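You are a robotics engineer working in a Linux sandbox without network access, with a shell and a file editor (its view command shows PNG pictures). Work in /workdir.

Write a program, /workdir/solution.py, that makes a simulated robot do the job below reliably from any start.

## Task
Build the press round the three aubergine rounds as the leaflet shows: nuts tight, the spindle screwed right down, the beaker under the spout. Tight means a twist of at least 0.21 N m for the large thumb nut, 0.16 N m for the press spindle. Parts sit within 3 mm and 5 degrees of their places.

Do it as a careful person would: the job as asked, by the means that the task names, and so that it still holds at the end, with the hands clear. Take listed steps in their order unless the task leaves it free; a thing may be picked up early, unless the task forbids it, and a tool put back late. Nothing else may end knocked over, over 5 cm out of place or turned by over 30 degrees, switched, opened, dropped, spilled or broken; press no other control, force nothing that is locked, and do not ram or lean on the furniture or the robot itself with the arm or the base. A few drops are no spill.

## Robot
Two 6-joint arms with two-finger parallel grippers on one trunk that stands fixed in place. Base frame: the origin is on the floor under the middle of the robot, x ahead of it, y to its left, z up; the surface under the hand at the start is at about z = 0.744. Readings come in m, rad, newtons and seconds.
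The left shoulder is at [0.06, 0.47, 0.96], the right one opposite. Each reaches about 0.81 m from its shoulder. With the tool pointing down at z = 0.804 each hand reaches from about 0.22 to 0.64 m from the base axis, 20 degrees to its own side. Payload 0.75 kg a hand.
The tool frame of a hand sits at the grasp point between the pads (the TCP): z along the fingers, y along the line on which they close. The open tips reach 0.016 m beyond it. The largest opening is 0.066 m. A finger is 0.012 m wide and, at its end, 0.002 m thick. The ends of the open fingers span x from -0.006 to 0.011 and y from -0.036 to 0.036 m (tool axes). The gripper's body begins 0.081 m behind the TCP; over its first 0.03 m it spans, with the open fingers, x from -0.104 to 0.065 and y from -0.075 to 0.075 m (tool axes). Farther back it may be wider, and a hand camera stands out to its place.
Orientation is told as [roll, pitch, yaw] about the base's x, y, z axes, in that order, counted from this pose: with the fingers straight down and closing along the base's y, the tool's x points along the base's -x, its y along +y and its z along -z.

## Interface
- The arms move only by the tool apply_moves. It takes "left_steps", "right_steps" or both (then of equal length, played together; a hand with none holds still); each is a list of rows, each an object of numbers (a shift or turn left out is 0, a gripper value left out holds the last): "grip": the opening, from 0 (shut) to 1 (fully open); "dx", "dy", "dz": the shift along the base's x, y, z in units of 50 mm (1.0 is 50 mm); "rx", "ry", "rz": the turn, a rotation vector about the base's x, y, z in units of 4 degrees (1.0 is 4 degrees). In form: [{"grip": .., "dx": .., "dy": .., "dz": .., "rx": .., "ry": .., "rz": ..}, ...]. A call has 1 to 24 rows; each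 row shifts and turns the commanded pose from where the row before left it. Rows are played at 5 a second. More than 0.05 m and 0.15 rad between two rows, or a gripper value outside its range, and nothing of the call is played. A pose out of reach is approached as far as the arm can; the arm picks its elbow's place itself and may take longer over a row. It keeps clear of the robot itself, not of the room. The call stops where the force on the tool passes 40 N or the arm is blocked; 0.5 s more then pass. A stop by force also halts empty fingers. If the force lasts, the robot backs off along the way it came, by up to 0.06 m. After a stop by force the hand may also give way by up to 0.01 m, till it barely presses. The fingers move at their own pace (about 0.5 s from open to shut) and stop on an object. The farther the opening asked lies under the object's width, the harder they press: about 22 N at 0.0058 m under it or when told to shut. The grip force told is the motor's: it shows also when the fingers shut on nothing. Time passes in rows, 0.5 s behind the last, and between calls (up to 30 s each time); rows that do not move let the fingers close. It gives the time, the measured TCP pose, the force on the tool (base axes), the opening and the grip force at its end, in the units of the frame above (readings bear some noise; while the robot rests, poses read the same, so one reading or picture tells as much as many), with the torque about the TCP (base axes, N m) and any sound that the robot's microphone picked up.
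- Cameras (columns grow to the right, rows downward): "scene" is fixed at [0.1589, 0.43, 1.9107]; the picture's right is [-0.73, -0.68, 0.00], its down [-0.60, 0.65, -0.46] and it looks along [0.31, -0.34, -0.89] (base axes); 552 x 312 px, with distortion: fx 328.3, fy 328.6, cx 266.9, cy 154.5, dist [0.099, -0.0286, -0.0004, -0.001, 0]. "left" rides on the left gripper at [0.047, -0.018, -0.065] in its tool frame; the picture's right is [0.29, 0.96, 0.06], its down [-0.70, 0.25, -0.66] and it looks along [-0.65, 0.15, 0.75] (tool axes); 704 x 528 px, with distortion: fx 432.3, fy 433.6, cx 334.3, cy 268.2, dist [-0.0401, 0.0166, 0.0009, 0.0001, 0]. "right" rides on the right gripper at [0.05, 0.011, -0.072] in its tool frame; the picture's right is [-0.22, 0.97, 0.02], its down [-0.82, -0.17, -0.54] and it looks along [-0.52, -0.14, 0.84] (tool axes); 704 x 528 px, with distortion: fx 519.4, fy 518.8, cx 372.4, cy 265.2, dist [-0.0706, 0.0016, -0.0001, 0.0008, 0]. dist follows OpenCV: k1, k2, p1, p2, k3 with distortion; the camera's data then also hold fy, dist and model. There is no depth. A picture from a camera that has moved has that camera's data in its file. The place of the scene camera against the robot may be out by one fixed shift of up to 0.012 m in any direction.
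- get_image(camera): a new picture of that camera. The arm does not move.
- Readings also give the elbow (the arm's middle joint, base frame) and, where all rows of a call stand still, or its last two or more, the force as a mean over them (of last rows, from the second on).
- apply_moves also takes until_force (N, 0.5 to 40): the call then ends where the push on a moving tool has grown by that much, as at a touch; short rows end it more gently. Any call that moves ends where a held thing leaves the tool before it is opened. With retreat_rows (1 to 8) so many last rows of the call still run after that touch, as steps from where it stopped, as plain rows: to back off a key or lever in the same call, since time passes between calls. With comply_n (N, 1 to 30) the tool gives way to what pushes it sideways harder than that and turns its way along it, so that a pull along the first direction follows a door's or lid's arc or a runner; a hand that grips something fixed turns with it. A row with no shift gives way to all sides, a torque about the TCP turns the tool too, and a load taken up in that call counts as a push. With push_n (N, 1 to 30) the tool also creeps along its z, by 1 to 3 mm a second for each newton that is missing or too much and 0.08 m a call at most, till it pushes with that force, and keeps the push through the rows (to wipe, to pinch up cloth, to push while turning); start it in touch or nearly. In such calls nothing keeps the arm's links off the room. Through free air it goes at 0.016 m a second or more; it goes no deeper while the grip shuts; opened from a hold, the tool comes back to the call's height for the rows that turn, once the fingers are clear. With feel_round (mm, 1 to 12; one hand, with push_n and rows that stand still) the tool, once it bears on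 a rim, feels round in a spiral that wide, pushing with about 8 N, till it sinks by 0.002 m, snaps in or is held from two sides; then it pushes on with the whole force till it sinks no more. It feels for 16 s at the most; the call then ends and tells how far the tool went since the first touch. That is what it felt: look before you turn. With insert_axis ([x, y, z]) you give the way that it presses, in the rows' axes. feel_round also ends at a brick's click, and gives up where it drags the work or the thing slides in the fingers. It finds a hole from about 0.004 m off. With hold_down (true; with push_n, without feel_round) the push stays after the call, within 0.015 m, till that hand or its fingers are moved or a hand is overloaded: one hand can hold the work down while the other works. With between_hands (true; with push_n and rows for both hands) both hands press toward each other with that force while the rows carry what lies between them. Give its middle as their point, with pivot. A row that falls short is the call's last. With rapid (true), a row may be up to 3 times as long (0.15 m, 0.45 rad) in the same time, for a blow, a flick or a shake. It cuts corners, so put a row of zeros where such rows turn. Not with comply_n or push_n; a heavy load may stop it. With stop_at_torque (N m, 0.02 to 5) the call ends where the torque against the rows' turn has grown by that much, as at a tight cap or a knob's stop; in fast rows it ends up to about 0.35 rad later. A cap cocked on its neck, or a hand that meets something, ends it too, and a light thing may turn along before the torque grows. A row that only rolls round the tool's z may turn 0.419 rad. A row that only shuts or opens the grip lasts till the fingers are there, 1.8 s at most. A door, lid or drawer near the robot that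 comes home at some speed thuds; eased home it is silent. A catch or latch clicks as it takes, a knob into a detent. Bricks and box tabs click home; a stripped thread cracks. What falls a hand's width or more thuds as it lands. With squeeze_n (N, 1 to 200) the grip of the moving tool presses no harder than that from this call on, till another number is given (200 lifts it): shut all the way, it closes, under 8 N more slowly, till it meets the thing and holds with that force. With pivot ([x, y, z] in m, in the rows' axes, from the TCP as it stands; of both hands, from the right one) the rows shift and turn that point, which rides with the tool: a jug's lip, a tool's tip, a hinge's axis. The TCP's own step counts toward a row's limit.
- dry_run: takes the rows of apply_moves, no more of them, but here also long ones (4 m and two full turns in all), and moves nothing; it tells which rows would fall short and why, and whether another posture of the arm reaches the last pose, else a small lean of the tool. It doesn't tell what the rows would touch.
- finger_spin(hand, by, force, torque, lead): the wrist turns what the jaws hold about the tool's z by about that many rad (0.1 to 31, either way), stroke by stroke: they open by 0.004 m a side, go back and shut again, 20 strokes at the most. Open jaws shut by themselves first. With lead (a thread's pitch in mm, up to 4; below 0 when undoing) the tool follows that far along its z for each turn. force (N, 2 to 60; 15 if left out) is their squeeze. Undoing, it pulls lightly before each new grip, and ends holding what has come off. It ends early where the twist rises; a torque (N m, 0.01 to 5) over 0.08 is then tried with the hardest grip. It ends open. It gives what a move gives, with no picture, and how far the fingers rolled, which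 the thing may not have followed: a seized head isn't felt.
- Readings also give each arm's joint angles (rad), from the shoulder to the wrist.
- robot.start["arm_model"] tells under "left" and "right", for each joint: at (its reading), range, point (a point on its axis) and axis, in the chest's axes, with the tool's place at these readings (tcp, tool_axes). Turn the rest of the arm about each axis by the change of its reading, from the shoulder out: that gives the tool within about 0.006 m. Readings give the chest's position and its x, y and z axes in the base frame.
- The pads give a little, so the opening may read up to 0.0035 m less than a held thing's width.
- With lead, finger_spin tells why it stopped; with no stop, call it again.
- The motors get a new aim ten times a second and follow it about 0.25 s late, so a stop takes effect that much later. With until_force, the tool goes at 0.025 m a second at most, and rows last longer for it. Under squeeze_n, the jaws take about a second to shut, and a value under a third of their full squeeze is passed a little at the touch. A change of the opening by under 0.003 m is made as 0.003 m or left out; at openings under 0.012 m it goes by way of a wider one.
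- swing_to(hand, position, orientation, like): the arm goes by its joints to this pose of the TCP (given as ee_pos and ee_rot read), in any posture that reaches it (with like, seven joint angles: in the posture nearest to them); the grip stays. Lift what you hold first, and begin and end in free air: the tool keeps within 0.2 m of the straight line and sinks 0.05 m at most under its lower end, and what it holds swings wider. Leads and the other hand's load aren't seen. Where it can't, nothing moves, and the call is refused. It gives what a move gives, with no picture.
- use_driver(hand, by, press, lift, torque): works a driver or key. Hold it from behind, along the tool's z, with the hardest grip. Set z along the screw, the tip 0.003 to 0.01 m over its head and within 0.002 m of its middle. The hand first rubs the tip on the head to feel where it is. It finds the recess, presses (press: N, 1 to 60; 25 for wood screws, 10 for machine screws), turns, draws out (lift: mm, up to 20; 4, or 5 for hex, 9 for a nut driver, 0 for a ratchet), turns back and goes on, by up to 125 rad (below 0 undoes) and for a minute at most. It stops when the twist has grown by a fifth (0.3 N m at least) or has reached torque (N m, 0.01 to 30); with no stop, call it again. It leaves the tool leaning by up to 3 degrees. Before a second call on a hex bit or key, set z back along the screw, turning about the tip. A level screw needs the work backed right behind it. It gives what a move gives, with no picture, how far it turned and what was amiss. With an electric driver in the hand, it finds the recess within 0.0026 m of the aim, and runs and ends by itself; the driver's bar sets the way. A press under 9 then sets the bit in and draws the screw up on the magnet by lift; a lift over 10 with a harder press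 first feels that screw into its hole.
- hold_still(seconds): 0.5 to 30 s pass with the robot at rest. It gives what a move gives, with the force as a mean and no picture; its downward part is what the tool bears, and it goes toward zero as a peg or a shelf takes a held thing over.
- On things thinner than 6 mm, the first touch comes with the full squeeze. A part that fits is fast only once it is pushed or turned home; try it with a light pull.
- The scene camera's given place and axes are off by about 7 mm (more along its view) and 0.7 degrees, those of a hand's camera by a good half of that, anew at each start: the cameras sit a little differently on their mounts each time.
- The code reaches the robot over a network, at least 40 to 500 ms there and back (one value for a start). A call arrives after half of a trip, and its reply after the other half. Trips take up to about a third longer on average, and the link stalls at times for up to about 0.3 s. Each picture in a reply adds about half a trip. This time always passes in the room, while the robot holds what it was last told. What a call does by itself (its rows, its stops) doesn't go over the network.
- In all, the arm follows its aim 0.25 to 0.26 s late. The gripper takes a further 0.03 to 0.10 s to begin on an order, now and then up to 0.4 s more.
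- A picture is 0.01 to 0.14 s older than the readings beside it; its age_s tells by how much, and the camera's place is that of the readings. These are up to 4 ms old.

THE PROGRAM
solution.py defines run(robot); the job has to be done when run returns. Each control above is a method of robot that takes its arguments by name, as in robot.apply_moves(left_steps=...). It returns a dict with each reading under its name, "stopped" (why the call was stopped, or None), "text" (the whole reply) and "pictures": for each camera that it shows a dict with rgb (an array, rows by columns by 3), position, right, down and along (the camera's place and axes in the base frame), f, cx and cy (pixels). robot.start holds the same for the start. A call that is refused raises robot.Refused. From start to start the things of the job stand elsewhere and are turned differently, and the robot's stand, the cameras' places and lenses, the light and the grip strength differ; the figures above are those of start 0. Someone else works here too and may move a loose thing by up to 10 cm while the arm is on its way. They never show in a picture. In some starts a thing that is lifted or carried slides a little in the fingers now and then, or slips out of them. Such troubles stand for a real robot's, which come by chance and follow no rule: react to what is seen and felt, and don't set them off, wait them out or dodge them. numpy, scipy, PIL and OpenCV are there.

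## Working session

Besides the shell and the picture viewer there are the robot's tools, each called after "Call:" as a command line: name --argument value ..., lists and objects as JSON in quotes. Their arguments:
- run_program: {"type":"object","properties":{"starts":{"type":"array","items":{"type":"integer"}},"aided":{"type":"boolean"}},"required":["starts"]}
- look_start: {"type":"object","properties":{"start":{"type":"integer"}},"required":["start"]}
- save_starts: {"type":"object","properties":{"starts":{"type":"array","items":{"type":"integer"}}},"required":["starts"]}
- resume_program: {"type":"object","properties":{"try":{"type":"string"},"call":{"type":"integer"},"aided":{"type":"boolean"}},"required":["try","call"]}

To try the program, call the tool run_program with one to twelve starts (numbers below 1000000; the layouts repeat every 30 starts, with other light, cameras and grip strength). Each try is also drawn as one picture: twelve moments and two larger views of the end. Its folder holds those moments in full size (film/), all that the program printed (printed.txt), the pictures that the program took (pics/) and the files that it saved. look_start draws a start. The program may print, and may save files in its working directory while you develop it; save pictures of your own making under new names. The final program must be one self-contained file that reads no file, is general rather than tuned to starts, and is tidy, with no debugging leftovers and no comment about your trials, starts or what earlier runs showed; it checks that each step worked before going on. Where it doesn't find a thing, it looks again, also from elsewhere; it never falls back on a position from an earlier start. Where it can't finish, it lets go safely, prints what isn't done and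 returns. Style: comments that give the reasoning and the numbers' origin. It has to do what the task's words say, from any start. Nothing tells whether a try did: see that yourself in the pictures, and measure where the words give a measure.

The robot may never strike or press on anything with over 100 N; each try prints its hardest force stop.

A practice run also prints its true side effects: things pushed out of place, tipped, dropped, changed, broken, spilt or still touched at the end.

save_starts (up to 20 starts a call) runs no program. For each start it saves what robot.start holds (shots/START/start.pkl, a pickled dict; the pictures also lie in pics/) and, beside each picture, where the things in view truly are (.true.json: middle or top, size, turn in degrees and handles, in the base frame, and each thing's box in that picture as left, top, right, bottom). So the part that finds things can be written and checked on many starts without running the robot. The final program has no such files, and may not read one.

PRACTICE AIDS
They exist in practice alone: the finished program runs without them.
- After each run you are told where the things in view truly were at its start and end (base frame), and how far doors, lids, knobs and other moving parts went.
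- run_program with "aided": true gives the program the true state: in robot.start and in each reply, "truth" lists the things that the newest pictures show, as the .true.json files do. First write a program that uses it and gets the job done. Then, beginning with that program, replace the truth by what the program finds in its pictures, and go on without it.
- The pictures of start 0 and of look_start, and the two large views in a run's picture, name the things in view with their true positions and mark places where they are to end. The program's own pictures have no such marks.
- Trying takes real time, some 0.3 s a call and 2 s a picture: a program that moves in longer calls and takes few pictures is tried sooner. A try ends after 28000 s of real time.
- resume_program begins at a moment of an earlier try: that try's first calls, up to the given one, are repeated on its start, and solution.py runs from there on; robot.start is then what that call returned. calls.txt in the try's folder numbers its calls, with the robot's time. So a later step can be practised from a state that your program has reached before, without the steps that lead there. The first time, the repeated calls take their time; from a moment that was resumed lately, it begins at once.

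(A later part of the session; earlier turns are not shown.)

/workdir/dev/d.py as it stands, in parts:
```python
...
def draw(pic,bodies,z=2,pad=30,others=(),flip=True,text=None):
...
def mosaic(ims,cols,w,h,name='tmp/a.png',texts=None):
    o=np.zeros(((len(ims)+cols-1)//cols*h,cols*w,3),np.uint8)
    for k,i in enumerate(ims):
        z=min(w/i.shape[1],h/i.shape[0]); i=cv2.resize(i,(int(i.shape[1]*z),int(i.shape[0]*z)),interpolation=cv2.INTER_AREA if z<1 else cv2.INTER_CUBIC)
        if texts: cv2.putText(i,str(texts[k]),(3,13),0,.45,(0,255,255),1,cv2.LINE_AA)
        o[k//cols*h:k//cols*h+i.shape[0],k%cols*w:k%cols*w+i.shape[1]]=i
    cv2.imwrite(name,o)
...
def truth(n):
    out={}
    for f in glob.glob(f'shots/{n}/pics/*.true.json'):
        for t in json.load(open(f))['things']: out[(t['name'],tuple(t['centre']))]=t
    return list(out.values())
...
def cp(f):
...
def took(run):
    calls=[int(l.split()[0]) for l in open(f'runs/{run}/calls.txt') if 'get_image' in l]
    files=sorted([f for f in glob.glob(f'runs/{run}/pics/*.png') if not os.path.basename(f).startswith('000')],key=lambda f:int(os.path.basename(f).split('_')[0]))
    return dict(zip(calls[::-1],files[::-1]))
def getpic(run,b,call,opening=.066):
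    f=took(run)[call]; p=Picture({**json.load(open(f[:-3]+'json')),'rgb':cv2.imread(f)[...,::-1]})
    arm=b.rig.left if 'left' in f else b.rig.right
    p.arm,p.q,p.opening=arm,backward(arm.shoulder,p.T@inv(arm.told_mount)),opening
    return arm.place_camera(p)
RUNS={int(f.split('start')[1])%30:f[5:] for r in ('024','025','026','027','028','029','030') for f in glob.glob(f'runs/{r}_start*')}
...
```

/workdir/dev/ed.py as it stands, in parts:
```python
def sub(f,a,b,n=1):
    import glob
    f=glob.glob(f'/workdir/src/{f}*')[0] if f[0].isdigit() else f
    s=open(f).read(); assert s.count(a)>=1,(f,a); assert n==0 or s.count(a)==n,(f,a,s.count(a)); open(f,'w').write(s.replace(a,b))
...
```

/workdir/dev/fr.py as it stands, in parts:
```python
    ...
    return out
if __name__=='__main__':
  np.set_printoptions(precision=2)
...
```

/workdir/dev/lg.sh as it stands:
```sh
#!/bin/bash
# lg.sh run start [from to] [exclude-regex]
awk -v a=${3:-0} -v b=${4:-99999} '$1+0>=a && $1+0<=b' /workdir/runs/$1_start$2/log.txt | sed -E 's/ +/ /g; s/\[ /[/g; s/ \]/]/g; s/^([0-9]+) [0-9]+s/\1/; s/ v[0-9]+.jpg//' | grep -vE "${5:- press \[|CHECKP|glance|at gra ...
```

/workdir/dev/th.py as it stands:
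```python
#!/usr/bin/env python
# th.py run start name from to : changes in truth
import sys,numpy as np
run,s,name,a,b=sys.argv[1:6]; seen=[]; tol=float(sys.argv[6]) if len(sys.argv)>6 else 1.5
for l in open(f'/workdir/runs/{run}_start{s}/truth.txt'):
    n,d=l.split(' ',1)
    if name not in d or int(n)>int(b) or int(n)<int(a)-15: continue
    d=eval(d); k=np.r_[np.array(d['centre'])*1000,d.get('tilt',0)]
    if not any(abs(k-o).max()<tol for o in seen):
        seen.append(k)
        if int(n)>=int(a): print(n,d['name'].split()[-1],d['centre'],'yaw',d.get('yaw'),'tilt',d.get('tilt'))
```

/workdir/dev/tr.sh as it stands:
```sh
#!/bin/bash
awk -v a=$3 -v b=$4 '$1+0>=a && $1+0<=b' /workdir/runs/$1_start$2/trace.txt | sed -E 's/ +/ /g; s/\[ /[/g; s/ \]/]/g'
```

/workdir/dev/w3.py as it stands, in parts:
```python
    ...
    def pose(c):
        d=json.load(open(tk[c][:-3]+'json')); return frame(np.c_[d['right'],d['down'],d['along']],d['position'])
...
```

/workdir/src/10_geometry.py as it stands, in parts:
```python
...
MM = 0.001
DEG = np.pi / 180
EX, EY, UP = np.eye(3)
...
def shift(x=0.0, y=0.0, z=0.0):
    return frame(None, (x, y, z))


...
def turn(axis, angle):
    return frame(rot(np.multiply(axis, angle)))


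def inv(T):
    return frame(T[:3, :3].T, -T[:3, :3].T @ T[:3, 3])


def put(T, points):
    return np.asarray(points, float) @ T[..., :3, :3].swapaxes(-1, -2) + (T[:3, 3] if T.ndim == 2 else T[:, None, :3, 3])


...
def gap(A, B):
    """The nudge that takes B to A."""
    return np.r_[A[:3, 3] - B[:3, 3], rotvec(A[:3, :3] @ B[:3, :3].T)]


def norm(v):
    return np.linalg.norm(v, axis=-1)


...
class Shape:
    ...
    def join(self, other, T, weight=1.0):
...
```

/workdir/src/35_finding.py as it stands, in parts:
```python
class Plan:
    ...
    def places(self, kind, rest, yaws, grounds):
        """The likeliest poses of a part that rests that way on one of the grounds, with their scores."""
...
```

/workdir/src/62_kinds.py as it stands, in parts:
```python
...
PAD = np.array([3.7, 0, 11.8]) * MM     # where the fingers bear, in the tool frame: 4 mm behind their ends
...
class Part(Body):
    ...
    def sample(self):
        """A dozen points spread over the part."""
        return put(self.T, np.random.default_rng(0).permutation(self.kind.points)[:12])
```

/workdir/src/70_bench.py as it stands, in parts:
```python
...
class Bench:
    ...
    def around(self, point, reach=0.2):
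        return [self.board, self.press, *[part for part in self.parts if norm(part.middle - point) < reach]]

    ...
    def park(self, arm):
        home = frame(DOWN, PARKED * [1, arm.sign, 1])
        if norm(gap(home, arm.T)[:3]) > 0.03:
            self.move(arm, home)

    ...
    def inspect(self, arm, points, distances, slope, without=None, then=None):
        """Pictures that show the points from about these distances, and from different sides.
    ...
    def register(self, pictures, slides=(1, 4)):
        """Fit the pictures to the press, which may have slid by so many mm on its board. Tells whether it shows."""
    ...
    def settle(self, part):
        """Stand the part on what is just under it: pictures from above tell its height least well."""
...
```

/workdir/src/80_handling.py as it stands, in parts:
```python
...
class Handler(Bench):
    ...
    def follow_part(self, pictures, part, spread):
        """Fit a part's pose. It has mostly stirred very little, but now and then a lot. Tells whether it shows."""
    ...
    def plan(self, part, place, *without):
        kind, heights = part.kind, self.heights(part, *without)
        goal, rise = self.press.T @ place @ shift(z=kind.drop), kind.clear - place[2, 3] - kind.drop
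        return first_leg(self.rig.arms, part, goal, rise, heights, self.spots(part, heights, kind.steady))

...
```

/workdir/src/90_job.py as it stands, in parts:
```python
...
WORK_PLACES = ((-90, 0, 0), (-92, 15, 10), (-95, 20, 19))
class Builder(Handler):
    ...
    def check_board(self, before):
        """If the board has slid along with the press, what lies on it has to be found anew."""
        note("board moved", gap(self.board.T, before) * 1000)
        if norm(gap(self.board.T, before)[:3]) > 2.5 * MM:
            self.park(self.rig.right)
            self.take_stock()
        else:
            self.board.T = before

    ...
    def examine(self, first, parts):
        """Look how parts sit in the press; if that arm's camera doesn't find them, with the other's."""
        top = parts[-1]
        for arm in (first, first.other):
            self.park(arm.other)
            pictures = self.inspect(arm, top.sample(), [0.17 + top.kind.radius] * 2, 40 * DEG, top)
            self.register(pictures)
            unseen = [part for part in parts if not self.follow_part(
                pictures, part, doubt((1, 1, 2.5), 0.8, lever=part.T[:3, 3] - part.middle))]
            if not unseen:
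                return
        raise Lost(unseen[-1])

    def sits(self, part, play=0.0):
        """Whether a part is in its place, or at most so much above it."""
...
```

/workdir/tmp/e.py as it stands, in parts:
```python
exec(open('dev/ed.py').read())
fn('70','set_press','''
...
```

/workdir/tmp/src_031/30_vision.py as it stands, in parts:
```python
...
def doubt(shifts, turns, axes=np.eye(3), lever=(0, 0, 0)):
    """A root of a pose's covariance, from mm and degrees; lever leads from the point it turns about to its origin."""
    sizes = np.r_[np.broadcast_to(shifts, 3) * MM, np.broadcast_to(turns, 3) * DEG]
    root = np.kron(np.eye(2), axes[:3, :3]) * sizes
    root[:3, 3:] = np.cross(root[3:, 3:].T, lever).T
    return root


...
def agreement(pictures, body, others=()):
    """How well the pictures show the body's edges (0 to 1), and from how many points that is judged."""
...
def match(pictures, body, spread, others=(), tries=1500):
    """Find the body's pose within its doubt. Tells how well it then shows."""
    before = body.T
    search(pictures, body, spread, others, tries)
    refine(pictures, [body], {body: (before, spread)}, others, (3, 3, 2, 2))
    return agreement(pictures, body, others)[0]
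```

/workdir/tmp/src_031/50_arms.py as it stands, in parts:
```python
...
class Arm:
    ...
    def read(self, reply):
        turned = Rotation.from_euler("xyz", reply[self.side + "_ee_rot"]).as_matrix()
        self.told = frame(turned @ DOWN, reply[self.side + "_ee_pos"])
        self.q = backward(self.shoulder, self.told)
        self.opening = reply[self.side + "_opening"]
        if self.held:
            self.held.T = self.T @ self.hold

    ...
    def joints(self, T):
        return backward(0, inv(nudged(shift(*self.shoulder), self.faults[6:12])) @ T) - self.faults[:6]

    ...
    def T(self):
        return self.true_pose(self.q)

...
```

```bash
cd /workdir && cat > dev/st3.py <<'E'
exec(open('/workdir/dev/d.py').read())
import ast
np.set_printoptions(precision=1)
for s in (4,8,10,12,13,16,18,22,25):
    run=f'034_start{s}'; L=[l.split() for l in open(f'runs/{run}/log.txt')]
    from collections import Counter
    c=Counter(int(w[0]) for w in L if w[2:4]==['followed','aubergine']); n=min(k for k in c if c[k]==3)
    b=cp(run+'/22'); kind=b.kinds[0]
    rs=[p for p in b.parts if p.kind is kind]
    for p,pl in zip(rs,kind.places): p.place=pl; p.T=b.press.T@pl
    pics=[getpic(run,b,x) for x in sorted(k for k in took(run) if k<=n)[-2:]]
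    b.register(pics); out=[]
    for p in rs[::-1]:
        sp=doubt((1,1,2.5),.8,lever=p.T[:3,3]-p.middle) if p is rs[-1] else doubt((1,1,.05),.01)
        sc=[]; T=p.T
        for w in (8,3,1): p.T=T; sc.append(match(pics,p,w*sp,b.around(p.middle),4000)); out.append(f'{sc[-1]:.2f}{(p.T-T)[:2,3]*1000}')
        out.append('|')
    tr={}
    for l in open(f'runs/{run}/truth.txt'):
        k,t=l.split(' ',1)
        if n-4<=int(k)<=n and 'round' in t: t=ast.literal_eval(t); tr[t['centre'][2]]=np.array(t['centre'][:2])*1000
    z=sorted(tr)[::-1]
    print(s,*out,'true rel top',*[tr[k]-tr[z[0]] for k in z[1:]])
E
python3 dev/st3.py; dev/tr.sh 034 13 1383 1390; dev/lg.sh 034 13 1380 1400;  dev/tr.sh 034 13 1008 1012
```

```text
press [-0.1 -0.2  0.   0.  -0.  -0.6] [np.float64(0.6267698367328306), np.float64(0.6662996773106296)] [-0.5 -0.2  0.   0.8 -0.  -0.4] [ 0.5  0.3 -0.3 -0.9  3.3  0.2]
4 0.66[0.2 0.7] 0.66[0.2 0.7] 0.66[0.2 0.7] | 0.35[-0.6 -0.3] 0.35[-0.6 -0.3] 0.35[-0.6 -0.3] | 0.78[-0.4  0.1] 0.77[-0.4  0.2] 0.77[-0.4  0.2] | true rel top [-1. -1.] [-1. -1.]
press [-0.   0.1  0.  -0.  -0.  -1.3] [np.float64(0.60544591158429), np.float64(0.6634659376475209)] [-0.1 -0.2 -0.6 -1.1 -0.6 -0.9] [ 0.2  0.1 -0.7  1.6  1.   1. ]
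8 0.65[0.8 0.2] 0.65[0.8 0.2] 0.65[0.8 0.2] | 0.36[-0.8 -1. ] 0.35[0.3 0.1] 0.38[0.3 0.2] | 0.71[ 0.2 -0.3] 0.71[ 0.2 -0.4] 0.70[ 0.1 -0.4] | true rel top [-1.  0.] [-1. -1.]
press [-0.2 -0.1  0.  -0.  -0.  -0.2] [np.float64(0.5747633225481392), np.float64(0.6813017294042852)] [-0.2 -0.1 -0.1 -0.5  1.9  1.7] [ 0.3  0.2 -0.3  0.8  0.3 -2.2]
10 0.68[-0.4 -0.2] 0.68[-0.4 -0.2] 0.68[-0.4 -0.2] | 0.49[-0.8 -1.1] 0.42[-0.9 -1.1] 0.44[-0.9 -1.1] | 0.72[ 0.  -0.6] 0.72[ 0.  -0.6] 0.72[ 0.  -0.6] | true rel top [0. 0.] [ 0. -1.]
press [-0.  -0.3  0.  -0.  -0.  -0.5] [np.float64(0.6329751776602609), np.float64(0.6615942791954634)] [-0.3 -0.  -0.6  0.8  0.5  0.2] [ 0.3  0.2 -0.2  2.5  2.  -1. ]
12 0.63[-0.5 -0.5] 0.63[-0.5 -0.5] 0.64[-0.5 -0.5] | 0.20[ -9.2 -18.6] 0.31[-0.1 -1.1] 0.34[ 1.  -0.2] | 0.62[ 0.8 -0.3] 0.60[ 0.8 -0.3] 0.58[ 0.8 -0.2] | true rel top [2. 0.] [1. 0.]
press [ 0.   0.1  0.  -0.  -0.  -0. ] [np.float64(0.5978850591313716), np.float64(0.6890141387365633)] [ 0.4  0.3  0.1  0.6  0.2 -0.3] [-0.4 -0.3 -0.3  1.5  0.   1.1]
13 0.65[0.3 0.4] 0.65[0.3 0.4] 0.65[0.3 0.4] | 0.40[0.9 0. ] 0.39[0.4 0.2] 0.40[0.4 0.3] | 0.74[0.3 0.1] 0.73[0.3 0.2] 0.73[0.3 0.2] | true rel top [0. 0.] [0. 0.]
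press [ 0.  -0.2  0.  -0.  -0.   0.8] [np.float64(0.6658618637597584), np.float64(0.6252504596366631)] [-0.2 -0.2  0.  -0.3  0.4  0.8] [ 0.2  0.3 -0.3  1.2  1.5 -0.7]
16 0.61[1.  0.1] 0.61[1.  0.1] 0.61[1.  0.1] | 0.35[0.4 0.2] 0.35[0.4 0.2] 0.35[0.4 0.2] | 0.60[ 0.8 -0.2] 0.58[ 0.8 -0.3] 0.56[ 0.7 -0.3] | true rel top [-1.  0.] [-1.  0.]
press [ 0.2  0.6  0.   0.  -0.  -1.6] [np.float64(0.6789630763223448), np.float64(0.6629414851907447)] [-0.4 -0.2 -0.3 -1.3  2.1  1.6] [ 0.3 -0.  -0.  -0.1 -0.2 -1.7]
18 0.65[-0.5  0.4] 0.65[-0.5  0.4] 0.65[-0.5  0.4] | 0.39[0.6 0.1] 0.41[0.3 0.4] 0.41[0.2 0.5] | 0.70[0.2 0.7] 0.70[0.2 0.8] 0.69[0.3 0.8] | true rel top [ 2. -1.] [1. 0.]
press [-0.4 -0.1 -0.  -0.  -0.   0. ] [np.float64(0.6327197953807032), np.float64(0.6514027637274351)] [-0.7 -0.6  0.3 -0.2  1.3  0.8] [ 0.9  0.6  0.   1.8  1.3 -2.2]
22 0.67[-0.4 -0.5] 0.67[-0.4 -0.5] 0.67[-0.4 -0.5] | 0.23[ -5.3 -16.2] 0.35[-0.   0.5] 0.35[-0.   0.5] | 0.66[-0.3  0.4] 0.64[-0.3  0.4] 0.64[-0.3  0.4] | true rel top [0. 1.] [0. 1.]
press [-0.   0.  -0.  -0.  -0.   0.1] [np.float64(0.6661456263471438), np.float64(0.6610964845840275)] [-0.4 -0.3  0.1  0.9  0.1  1. ] [ 0.5  0.2  0.4  1.3  2.  -1.7]
25 0.67[-0.   0.7] 0.67[-0.   0.7] 0.67[-0.   0.7] | 0.39[0.6 1.3] 0.44[-0.2  0.4] 0.43[-0.2  0.4] | 0.73[ 0.  -0.5] 0.71[-0.  -0.5] 0.69[-0.1 -0.5] | true rel top [0. 0.] [ 0. -1.]
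1383 3246 r 6 T 1 [-0.17 -1.11 -1.07 5.89 6.47 -7.95] dq [-2.1 1.27 7.43 13.64 1.73 -6.62] way [1 1 -1 1 -1 1] q [0.46 0.78 1.6 1.52 0.97 -2.3] F [-9.9, -6.4, 4.4] [0.1, 0.07, 0.29] 43.5
1386 3253 l 21 T 1 [-7.76 -0.73 -0.51 6.58 13.21 -15.89] dq [-5.85 -11.36 23. 5.22 9.24 -0.44] way [1 1 -1 1 1 -1] q [-0.43 1.07 1. -1.34 1.15 1.93] F [-31.8, 15.9, 10.5] [-0.01, -0.09, 0.32] 22.6
1386 3253 r 21 T 1 [-4.38 2.63 -0.58 3.98 7.35 10.75] dq [5.43 0.22 4.98 2.45 7.97 -1.21] way [-1 1 -1 -1 1 1] q [0.37 0.92 1.3 1.35 1.07 -2.11] F [-20.6, -6.4, 8.2] [-0.04, -0.07, -0.34] 22.6
1387 3254 l 1 T 0 [-10.59 -1.84 -0.23 -6.59 16.31 -12.98] dq [-7.93 -19.68 48.51 -17.34 4.85 20.81] way [1 1 -1 1 1 -1] q [-0.42 1.09 0.97 -1.35 1.16 1.92] F [24.2, -10.4, -2.8] [0.06, 0.08, -0.34] 22.6
1387 3254 r 1 T 0 [-5.67 4.21 -0.33 9.31 6.18 10.22] dq [8.45 -1.33 11.21 12.52 6.49 -9.77] way [-1 1 -1 -1 0 1] q [0.36 0.93 1.28 1.35 1.08 -2.1] F [10.7, 3.5, -0.2] [-0.3, -0.16, -0.02] 22.3
1388 3255 l 1 T 1 [0.32 0.07 7.18 3.73 -11.66 -6.1] dq [-0.37 -15.3 1.17 12.16 2.59 -5.08] way [-1 -1 1 -1 -1 1] q [-0.43 1.06 1. -1.34 1.13 1.93] F [21.2, -9.1, -11.7] [-0.1, 0.2, -0.24] 22.6
1388 3255 r 1 T 1 [-0.47 -0.05 3.67 0.11 -9.1 3.36] dq [0.3 -9.73 5.64 -1.63 -0.14 -5.24] way [1 -1 1 0 -1 -1] q [0.36 0.91 1.3 1.35 1.06 -2.11] F [17.0, 5.1, -11.5] [0.22, 0.2, 0.17] 22.3
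1383 handhold right [0. 0.91 -0.42] 0.195 [-0.17 -1.11 -1.07 5.89 6.47 -7.95] 
1386 slid [112.37 -11.37 -0. 63.67 -19.71 -0.] [120.13 -10.64 0.06 68.05 -22.34 0.02] [([-31.8, 15.9, 10.5], 0.0226), ([-20.6, -6.
1387 STOP stopped in row 1 (left hand): the force on the tool passed its limit at 40 N (the readings are from after the stop); the
1387 slid [117.31 -11.75 -0. 66.75 -20.75 -0.] [120.13 -10.64 0.06 68.05 -22.34 0.02] [([24.2, -10.4, -2.8], 0.0226), ([10.7, 3.5,
1388 slid [117.63 -11.68 0. 66.29 -20.8 0.] [117.31 -11.75 -0. 66.75 -20.75 -0.] [([21.2, -9.1, -11.7], 0.0226), ([17.0, 5.1, -11.
1399 NEXT fit beaker 
1008 2375 l 3 T 1 [0.05 0.34 2.73 1.38 0.93 6.23] dq [0.42 1.66 -12.1 0.21 12.1 -5.81] way [-1 1 -1 0 1 1] q [-0.83 0.71 0.79 -0.07 1.63 -0.85] F [-12.3, 14.0, 1.0] [0.15, -0.08, 0.06] 28.4
1009 2376 l 3 T 1 [0.26 0.29 2.82 2.66 3.02 8.34] dq [0.91 5.61 -19.56 -0.52 17.94 -7.48] way [-1 1 -1 0 1 1] q [-0.83 0.71 0.78 -0.07 1.64 -0.59] F [-10.9, 11.8, -0.2] [0.15, -0.05, 0.03] 28.4
1010 2378 l 3 T 1 [0.04 0.48 2.7 0.85 3.56 4.53] dq [1.42 2.68 -13.85 -2.13 14.16 -3.29] way [-1 1 -1 0 1 1] q [-0.83 0.71 0.78 -0.07 1.64 -0.33] F [-9.7, 10.5, -0.1] [0.38, 0.08, 0.06] 28.4
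1011 2379 l 3 T 0 [0.23 0.63 2.71 3.33 4.3 11.08] dq [1.49 5.56 -19.12 -1.07 18.9 -9.69] way [-1 -1 -1 1 -1 1] q [-0.83 0.72 0.77 -0.07 1.64 -0.07] F [-12.0, 13.5, -3.3] [-0.19, -0.11, -0.02] 28.4
```

```bash
cd /workdir && dev/lg.sh 034 8 1150 1215 | cut -c1-170; python3 dev/th.py 034 8 spindle 0 1300; ls runs/034_start8/v11[5-9]*; python3 - <<'E'
exec(open('/workdir/dev/d.py').read())
t=took('034_start8'); ks=[k for k in sorted(t) if 1158<k<1180]; print(ks)
mosaic([cv2.imread(t[k])[::-1,::-1].copy() for k in ks[:4]],2,704,528,texts=ks)
E
```

```text
1150 turned [0.6 0.49 1.26 -0.25 1.76 0.68] 0.070 27.600 19.300 
1151 turned [0.54 0.76 1.04 -3.4 -2.98 9.23] 0.310 27.600 19.200 
1152 turned [-0.27 0.35 0.79 -7.76 -7.5 22.8] 0.300 28.600 19.600 
1159 followed thumb nut [0.67] [-0.04 -0.1 -0.39 -4.14 6.29 -7.99]
1159 checked 0.141 0.432 [-0.06 -0.08 0.12] 
1159 NEXT fit spindle 
1163 followed spindle [0.36 0.33 0.3] [0.89 0.22 1.88 -91.43 -165.84 -56.06]
1168 plan spindle left 21.829 38.459 [-0.5 0. -0.87] [0.56 0.21 -0.8] False 
1171 gripped 41.000 38.459 [0.53 0.4 0.35 0.64 -8.38 5.53] 
1172 STOP stopped in row 3 (left hand): the held thing left the tool; the commanded pose is now the measured one 
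1172 MISHAP the spindle is not where it was ['persist', 'fit', 'fetch', 'pick', 'go', 'go', 'follow', 'play', 'send'] 
1187 spindle [1.1 1.01 0.96 0.94 0.74 0.67 0.64 0.61 0.53 0.47 0.45 0.44 0.42 0.41 0.4 0.39 0.38 0.32] 
1187 hunted 0.756 0.329 0
1193 followed spindle [0.45 0.41 0.39] [0.55 0.58 0.9 3.19 -8.15 -1.27]
1193 MISHAP no hand can take the spindle to its place ['persist', 'fit', 'fetch', 'pick'] 
1198 followed spindle [0.49 0.46 0.43] [0.08 0.07 1.08 -4.8 8.39 -7.53]
1198 MISHAP no hand can take the spindle to its place ['persist', 'fit', 'fetch', 'pick'] 
1204 followed spindle [0.49 0.46 0.43] [0.34 -0.05 0.85 -2.65 -6.3 0.27]
1204 MISHAP no hand can take the spindle to its place ['persist', 'fit', 'fetch', 'pick'] 
1210 followed spindle [0.49 0.46 0.43] [-0.3 0.06 0.91 1.53 1.9 -0.12]
1210 MISHAP no hand can take the spindle to its place ['persist', 'fit', 'fetch', 'pick'] 
runs/034_start8/v1159.jpg
runs/034_start8/v1163.jpg
runs/034_start8/v1187.jpg
runs/034_start8/v1193.jpg
runs/034_start8/v1198.jpg
[1159, 1161, 1163, 1169, 1178]
```

View /workdir/tmp/a.png

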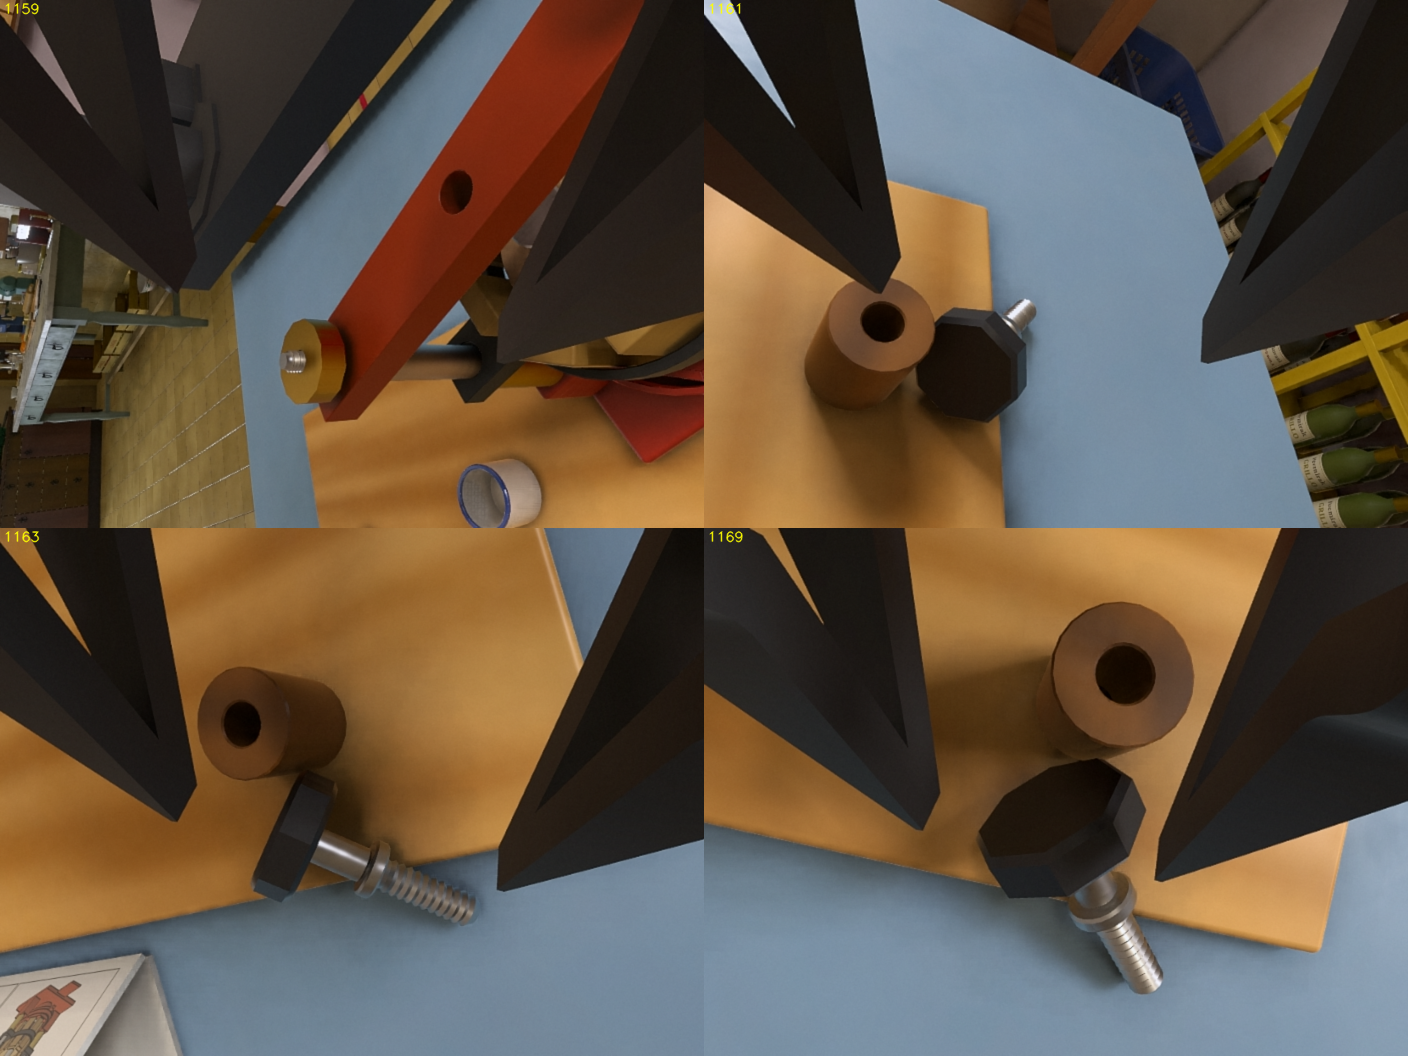

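```bash
cd /workdir && python3 - <<'E'
import cv2,numpy as np
a=cv2.imread('runs/034_start8/v1163.jpg'); b=cv2.imread('runs/034_start8/v1193.jpg')
c=np.hstack([cv2.resize(a[240:460,80:380],None,fx=2.34,fy=2.34),cv2.resize(a[210:430,704+200:704+500],None,fx=2.34,fy=2.34)])
cv2.imwrite('tmp/a.png',np.vstack([c,b[:,:c.shape[1]]]))
E
grep -n "def spindle_shape" -A10 src/20_shapes.py; cat dev/w7.py; grep -h "spindle" runs/034_start8/truth.txt | awk '{print $1,$5,$6,$7,$8,$13,$14,$15,$16}' | uniq -f1 | head; grep -o "'name': '[a-z A-Z]*'" runs/034_start8/truth.txt | sort | uniq -c
```

```text
77:def spindle_shape(scale):
78-    shape = Shape(scale, 1.5).cylinder(5.65, 0, 35.8, bevel=1, top=0).cylinder(9.95, 35.8, 39.4)
79-    shape.cylinder(6, 39.4, 59.2, top=0.5, foot=0.5)
80-    a, b, c, d = ([(*p, z) for p in ngon(8, r)] for r, z in ((18.4, 59.2), (20.3, 61.1), (20.3, 71.2), (18.4, 73.1)))
81-    return shape.loft(a, b, 0.9, top=0, sides=0).loft(b, c, 0.9).loft(c, d, 0.9, foot=0, sides=0)
82-
83-
84-def beaker_shape(scale):
85-    return Shape(scale, 2).cylinder(22.2, 0, 37.4, bevel=1, foot=0).circle(21.6, 2.4, face=-1, wall=1).circle(18.8, 37.4)
86-
87-
# whole-job plan costs offline
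exec(open('/workdir/dev/d.py').read())
for n in map(int,sys.argv[1:]):
    b=cp(RUNS[n]+'/survey'); t=time.time(); T,orders=b.work_place(); b.press.T=T; out=[]
    for kind in b.kinds[:-1]:
        cs=[]
        for place in orders[kind]:
            loose=[p for p in b.parts if p.kind is kind and p.place is None]
            if not loose: cs.append('none'); continue
            if kind.name in('stave','aubergine round'): p=loose[0]; 
            else:
                legs={p:b.plan(p,place) for p in loose}; p=min(legs,key=lambda p:legs[p].cost); l=legs[p]
                s=f'{l.cost:.0f}{l.arm.side[0]}'+'*'*(l.spot is not None)
                if l.cost>10:
                    for o in b.around(p.middle,.1)[2:]:
                        if o is not p and o.place is None: s+=f'({o.kind.name[:3]} {b.plan(p,place,o).cost:.0f}+{b.lifting(o).cost:.0f})'
                cs.append(s)
            p.place=place; p.T=b.press.T@place
            if kind.pitch: cs[-1]+=f'/{best_stroke(b.rig.arms,kind,p.T,b.heights(p))[0]:.0f}'
        if cs: out.append(kind.name.split()[-1][:5]+' '+' '.join(cs))
    print(n,' | '.join(out),f'{time.time()-t:.0f}s',flush=True)
   3636 'name': 'aubergine round'
   2424 'name': 'post sleeve'
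   1212 'name': 'press crossbar'
   1212 'name': 'press hoop'
   9696 'name': 'press stave'
   1212 'name': 'pressing plate'
```

View /workdir/tmp/a.png

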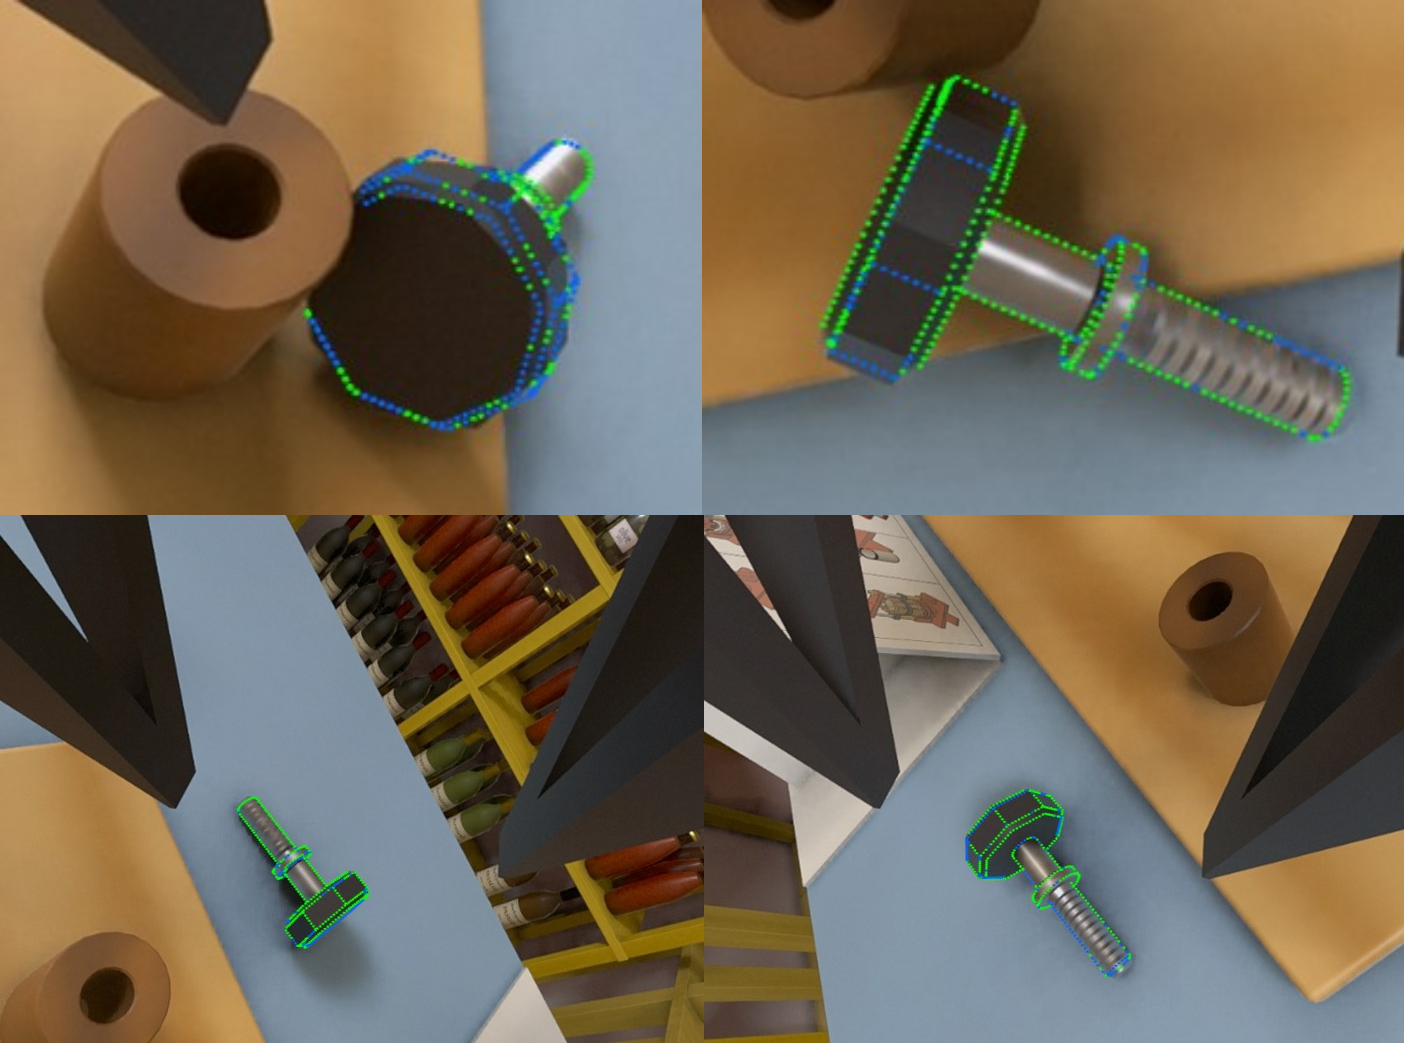

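```bash
cd /workdir && cat dev/ed.py && python3 - <<'E'
exec(open('dev/ed.py').read())
sub('90','''        top = parts[-1]
        for arm in (first, first.other):
            self.park(arm.other)
            pictures = self.inspect(arm, top.sample(), [0.17 + top.kind.radius] * 2, 40 * DEG, top)
            self.register(pictures)
            unseen = [part for part in parts if not self.follow_part(
                pictures, part, doubt((1, 1, 2.5), 0.8, lever=part.T[:3, 3] - part.middle))]
            if not unseen:
                return
''','''        *lower, top = parts
        # The seams in a stack are faint, but the top one's height vouches for that of the others.
        spreads = [doubt((1, 1, 0.05), 0.01)] * len(lower) + [doubt((1, 1, 2.5), 0.8, lever=top.T[:3, 3] - top.middle)]
        for arm in (first, first.other):
            self.park(arm.other)
            pictures = self.inspect(arm, top.sample(), [0.17 + top.kind.radius] * 2, 40 * DEG, top)
            self.register(pictures)
            unseen = [part for part, spread in zip(parts, spreads) if not self.follow_part(pictures, part, spread)]
            if not unseen or (top not in unseen and self.sits(top)):
                return
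''')
sub('90','norm(gap(self.board.T, before)[:3]) > 2.5 * MM','norm(gap(self.board.T, before)[:2] / (2.5, 4)) > MM')
E
cat > dev/w8.py <<'E'
# hard first picks: cost and makeshift
exec(open('/workdir/dev/d.py').read())
def describe(b,p,l):
    tipped=l.pose@inv(l.grasp.tool); sl=min((gap(T,tipped) for T in p.T@p.kind.likes),key=norm)[3:]/DEG
    pad=put(l.grasp.tool,PAD)/p.shape.mm; q=l.arm.joints(l.pose)
    return f'{l.cost:.0f}{l.arm.side[0]}'+'*'*(l.spot is not None)+(f'(w{l.grasp.width/p.shape.mm:.0f} z{pad[2]:.0f} yaw{sl[2]:.0f} tilt{norm(sl[:2]):.0f} op{l.opening*1000:.0f} r{norm((p.middle-l.arm.shoulder)[:2]):.3f})' if l.cost>11 else '')
def stage(n,name):
    b=cp(RUNS[n]+'/survey'); x,y,yaw=WORK_PLACES[1]
    b.press.T=b.board.T @ shift(*np.multiply((x, y), b.board.shape.mm)) @ turn(UP, yaw * DEG)
    for kind in b.kinds:
        if kind.name==name: return b,kind
        for place,p in zip(kind.places,[p for p in b.parts if p.kind is kind]): p.place=place; p.T=b.press.T@place
if __name__=='__main__':
  for n in map(int,sys.argv[2:]):
    out=[]
    for name in sys.argv[1].split(','):
        b,kind=stage(n,name)
        out.append(name[-4:]+' '+' '.join(describe(b,p,b.plan(p,kind.places[0])) for p in b.parts if p.kind is kind))
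    print(n,' | '.join(out),flush=True)
E
export OMP_NUM_THREADS=1 OPENBLAS_NUM_THREADS=1
(timeout 560 python3 dev/w8.py "spindle,thumb nut" $(seq 0 14) > tmp/w8a.txt 2>&1 &  timeout 560 python3 dev/w8.py "spindle,thumb nut" $(seq 15 29) > tmp/w8b.txt 2>&1; wait); cat tmp/w8a.txt tmp/w8b.txt
```

```text
def sub(f,a,b,n=1):
    import glob
    f=glob.glob(f'/workdir/src/{f}*')[0] if f[0].isdigit() else f
    s=open(f).read(); assert s.count(a)>=1,(f,a); assert n==0 or s.count(a)==n,(f,a,s.count(a)); open(f,'w').write(s.replace(a,b))
def fn(f,name,new):
    """replace def/class `name` (with decorators kept) by new text"""
    import glob,re
    f=glob.glob(f'/workdir/src/{f}*')[0] if f[0].isdigit() else f
    L=open(f).read().split('\n'); idx=[i for i,l in enumerate(L) if re.match(rf'\s*(def|class) {name}\b',l)]; assert len(idx)==1,(name,idx)
    i=idx[0]; ind=len(L[i])-len(L[i].lstrip()); j=i+1
    while j<len(L) and (not L[j].strip() or len(L[j])-len(L[j].lstrip())>ind): j+=1
    while not L[j-1].strip(): j-=1
    new=new.strip('\n')
    if not new:
        while j<len(L) and not L[j].strip(): j+=1
    open(f,'w').write('\n'.join(L[:i]+([new] if new else [])+L[j:]))
0 ndle 6l |  nut 1l 1l
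1 ndle 13l(w40 z65 yaw-0 tilt4 op49 r0.721) |  nut 1l 2l
2 ndle 1l |  nut 1l 3l
3 ndle 11l* |  nut 0l 1l
4 ndle 1l |  nut 15l(w30 z13 yaw0 tilt0 op39 r0.712) 16r(w30 z13 yaw0 tilt0 op39 r0.740)
5 ndle 2l |  nut 1l 1l
6 ndle 10l* |  nut 6l 3l
7 ndle 1l |  nut 7l 3l
8 ndle 24l(w40 z65 yaw0 tilt24 op48 r0.710) |  nut 4l 0l
9 ndle 10l |  nut 4l 0l
10 ndle 9l |  nut 3l 4l
11 ndle 7l |  nut 2l 2l
12 ndle 26l*(w11 z13 yaw-4 tilt4 op21 r0.728) |  nut 1l 2l
13 ndle 17l*(w40 z65 yaw12 tilt4 op50 r0.664) |  nut 1l 3l
14 ndle 11l(w40 z65 yaw-0 tilt8 op49 r0.656) |  nut 1l 2l
15 ndle 3l |  nut 1l 2l
16 ndle 3l |  nut 25l(w30 z14 yaw-0 tilt8 op40 r0.715) 1l
17 ndle 2l |  nut 7l 9l
18 ndle 14l*(w12 z49 yaw-0 tilt0 op21 r0.673) |  nut 1l 2l
19 ndle  |  nut 1l 2l
20 ndle 4l |  nut 0l 1l
21 ndle 10l* |  nut 0l 5l
22 ndle 3l |  nut 1l 1l
23 ndle 15l(w40 z65 yaw24 tilt0 op50 r0.685) |  nut 1l 1l
24 ndle 8l |  nut 2l 1l
25 ndle 11l*(w40 z65 yaw-0 tilt4 op49 r0.690) |  nut 1l 7l
26 ndle 16l*(w11 z25 yaw-0 tilt0 op20 r0.714) |  nut 2l 35l(w30 z15 yaw7 tilt8 op38 r0.723)
27 ndle 15l*(w40 z65 yaw8 tilt0 op49 r0.708) |  nut 1l 3l
28 ndle 2l |  nut 1l 8l
29 ndle 4l |  nut 0l 1l
```

```bash
cd /workdir && cat > tmp/t.py <<'E'
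__name__='x'
exec(open('/workdir/dev/w8.py').read())
run='034_start8'; b=cp(run+'/04'); p=[p for p in b.parts if p.kind.name=='spindle'][0]; print(p.T, b.board.T, b.board.shape.mm, put(b.board.T,np.array([141,345,0])*b.board.shape.mm))
pics=[getpic(run,b,x) for x in (1161,1163)]+[getpic(run,b,1169,.049)]
T0=p.T
b.follow_part(pics[:2],p,doubt((2, 2, 0.7), (7/3,7/3, 3), lever=p.T[:3, 3] - p.middle)); b.settle(p); print(p.T)
l=b.plan(p,p.kind.places[0]); print(describe(b,p,l)); print(l.pose, l.arm.joints(l.pose))
T=p.T; best=[]
for a in range(-20,25,5):
    p.T=T@turn(UP,a*DEG); s=match(pics,p,doubt(1,1,lever=p.T[:3,3]-p.middle),b.around(p.middle)); print(a,round(s,3),p.T[2,:3],[round(agreement([x],p,b.around(p.middle)[:2])[0],2) for x in pics]); best.append((s,p.T))
p.T=max(best,key=lambda x:x[0])[1]; print(p.T)
mosaic([draw(x,[p],4,15) for x in pics],3,500,500)
b.settle(p);l=b.plan(p,p.kind.places[0]); print(describe(b,p,l)); print(l.pose, l.arm.joints(l.pose))
E
python3 tmp/t.py
```

```text
[[ 0.841   0.0187 -0.5407  0.776 ]
 [-0.4664  0.5314 -0.7072  0.3551]
 [ 0.2741  0.8469  0.4557  0.7377]
 [ 0.      0.      0.      1.    ]] [[ 0.9999  0.0117 -0.      0.5639]
 [-0.0117  0.9999  0.0002 -0.0067]
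 [ 0.     -0.0002  1.      0.7443]
 [ 0.      0.      0.      1.    ]] 0.0009519664167167057 [0.702  0.3201 0.7442]
followed spindle [np.float64(0.3624558514374274), np.float64(0.32872814558102087), np.float64(0.29783275211757854)] [   0.8896    0.2211    1.8763  -91.4281 -165.8446  -56.0552]
[[ 0.7542 -0.0853 -0.651   0.7769]
 [-0.4781  0.6083 -0.6336  0.3553]
 [ 0.4501  0.7891  0.418   0.7385]
 [ 0.      0.      0.      1.    ]]
22l(w40 z65 yaw36 tilt0 op48 r0.708)
[[ 0.8278  0.0288  0.5603  0.7269]
 [-0.1113 -0.9704  0.2143  0.314 ]
 [ 0.5498 -0.2397 -0.8001  0.7718]
 [ 0.      0.      0.      1.    ]] [-0.3249  1.197   0.6574  0.5089  0.8641  2.5498]
-20 0.433 [0.1075 0.9068 0.4075] [np.float64(0.33), np.float64(0.46), np.float64(0.44)]
-15 0.365 [0.2073 0.8866 0.4135] [np.float64(0.2), np.float64(0.45), np.float64(0.36)]
-10 0.336 [0.2947 0.8608 0.4149] [np.float64(0.16), np.float64(0.46), np.float64(0.31)]
-5 0.329 [0.384  0.8269 0.4108] [np.float64(0.19), np.float64(0.43), np.float64(0.3)]
0 0.348 [0.4592 0.7866 0.4129] [np.float64(0.19), np.float64(0.45), np.float64(0.33)]
5 0.39 [0.5357 0.7375 0.4113] [np.float64(0.25), np.float64(0.44), np.float64(0.39)]
10 0.492 [0.6222 0.6687 0.4071] [np.float64(0.47), np.float64(0.45), np.float64(0.51)]
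15 0.508 [0.6493 0.643  0.4061] [np.float64(0.52), np.float64(0.47), np.float64(0.52)]
20 0.498 [0.6642 0.6274 0.4065] [np.float64(0.49), np.float64(0.47), np.float64(0.5)]
[[ 0.6993 -0.295  -0.6511  0.7769]
 [-0.2988  0.7068 -0.6412  0.3559]
 [ 0.6493  0.643   0.4061  0.7402]
 [ 0.      0.      0.      1.    ]]
20l(w40 z65 yaw36 tilt4 op64 r0.708)
[[ 0.7928  0.1505  0.5906  0.7267]
 [ 0.1652 -0.9858  0.0294  0.3153]
 [ 0.5867  0.0742 -0.8064  0.7712]
 [ 0.      0.      0.      1.    ]] [-0.2656  1.0926  0.8692  0.3098  0.6189  2.433 ]
```

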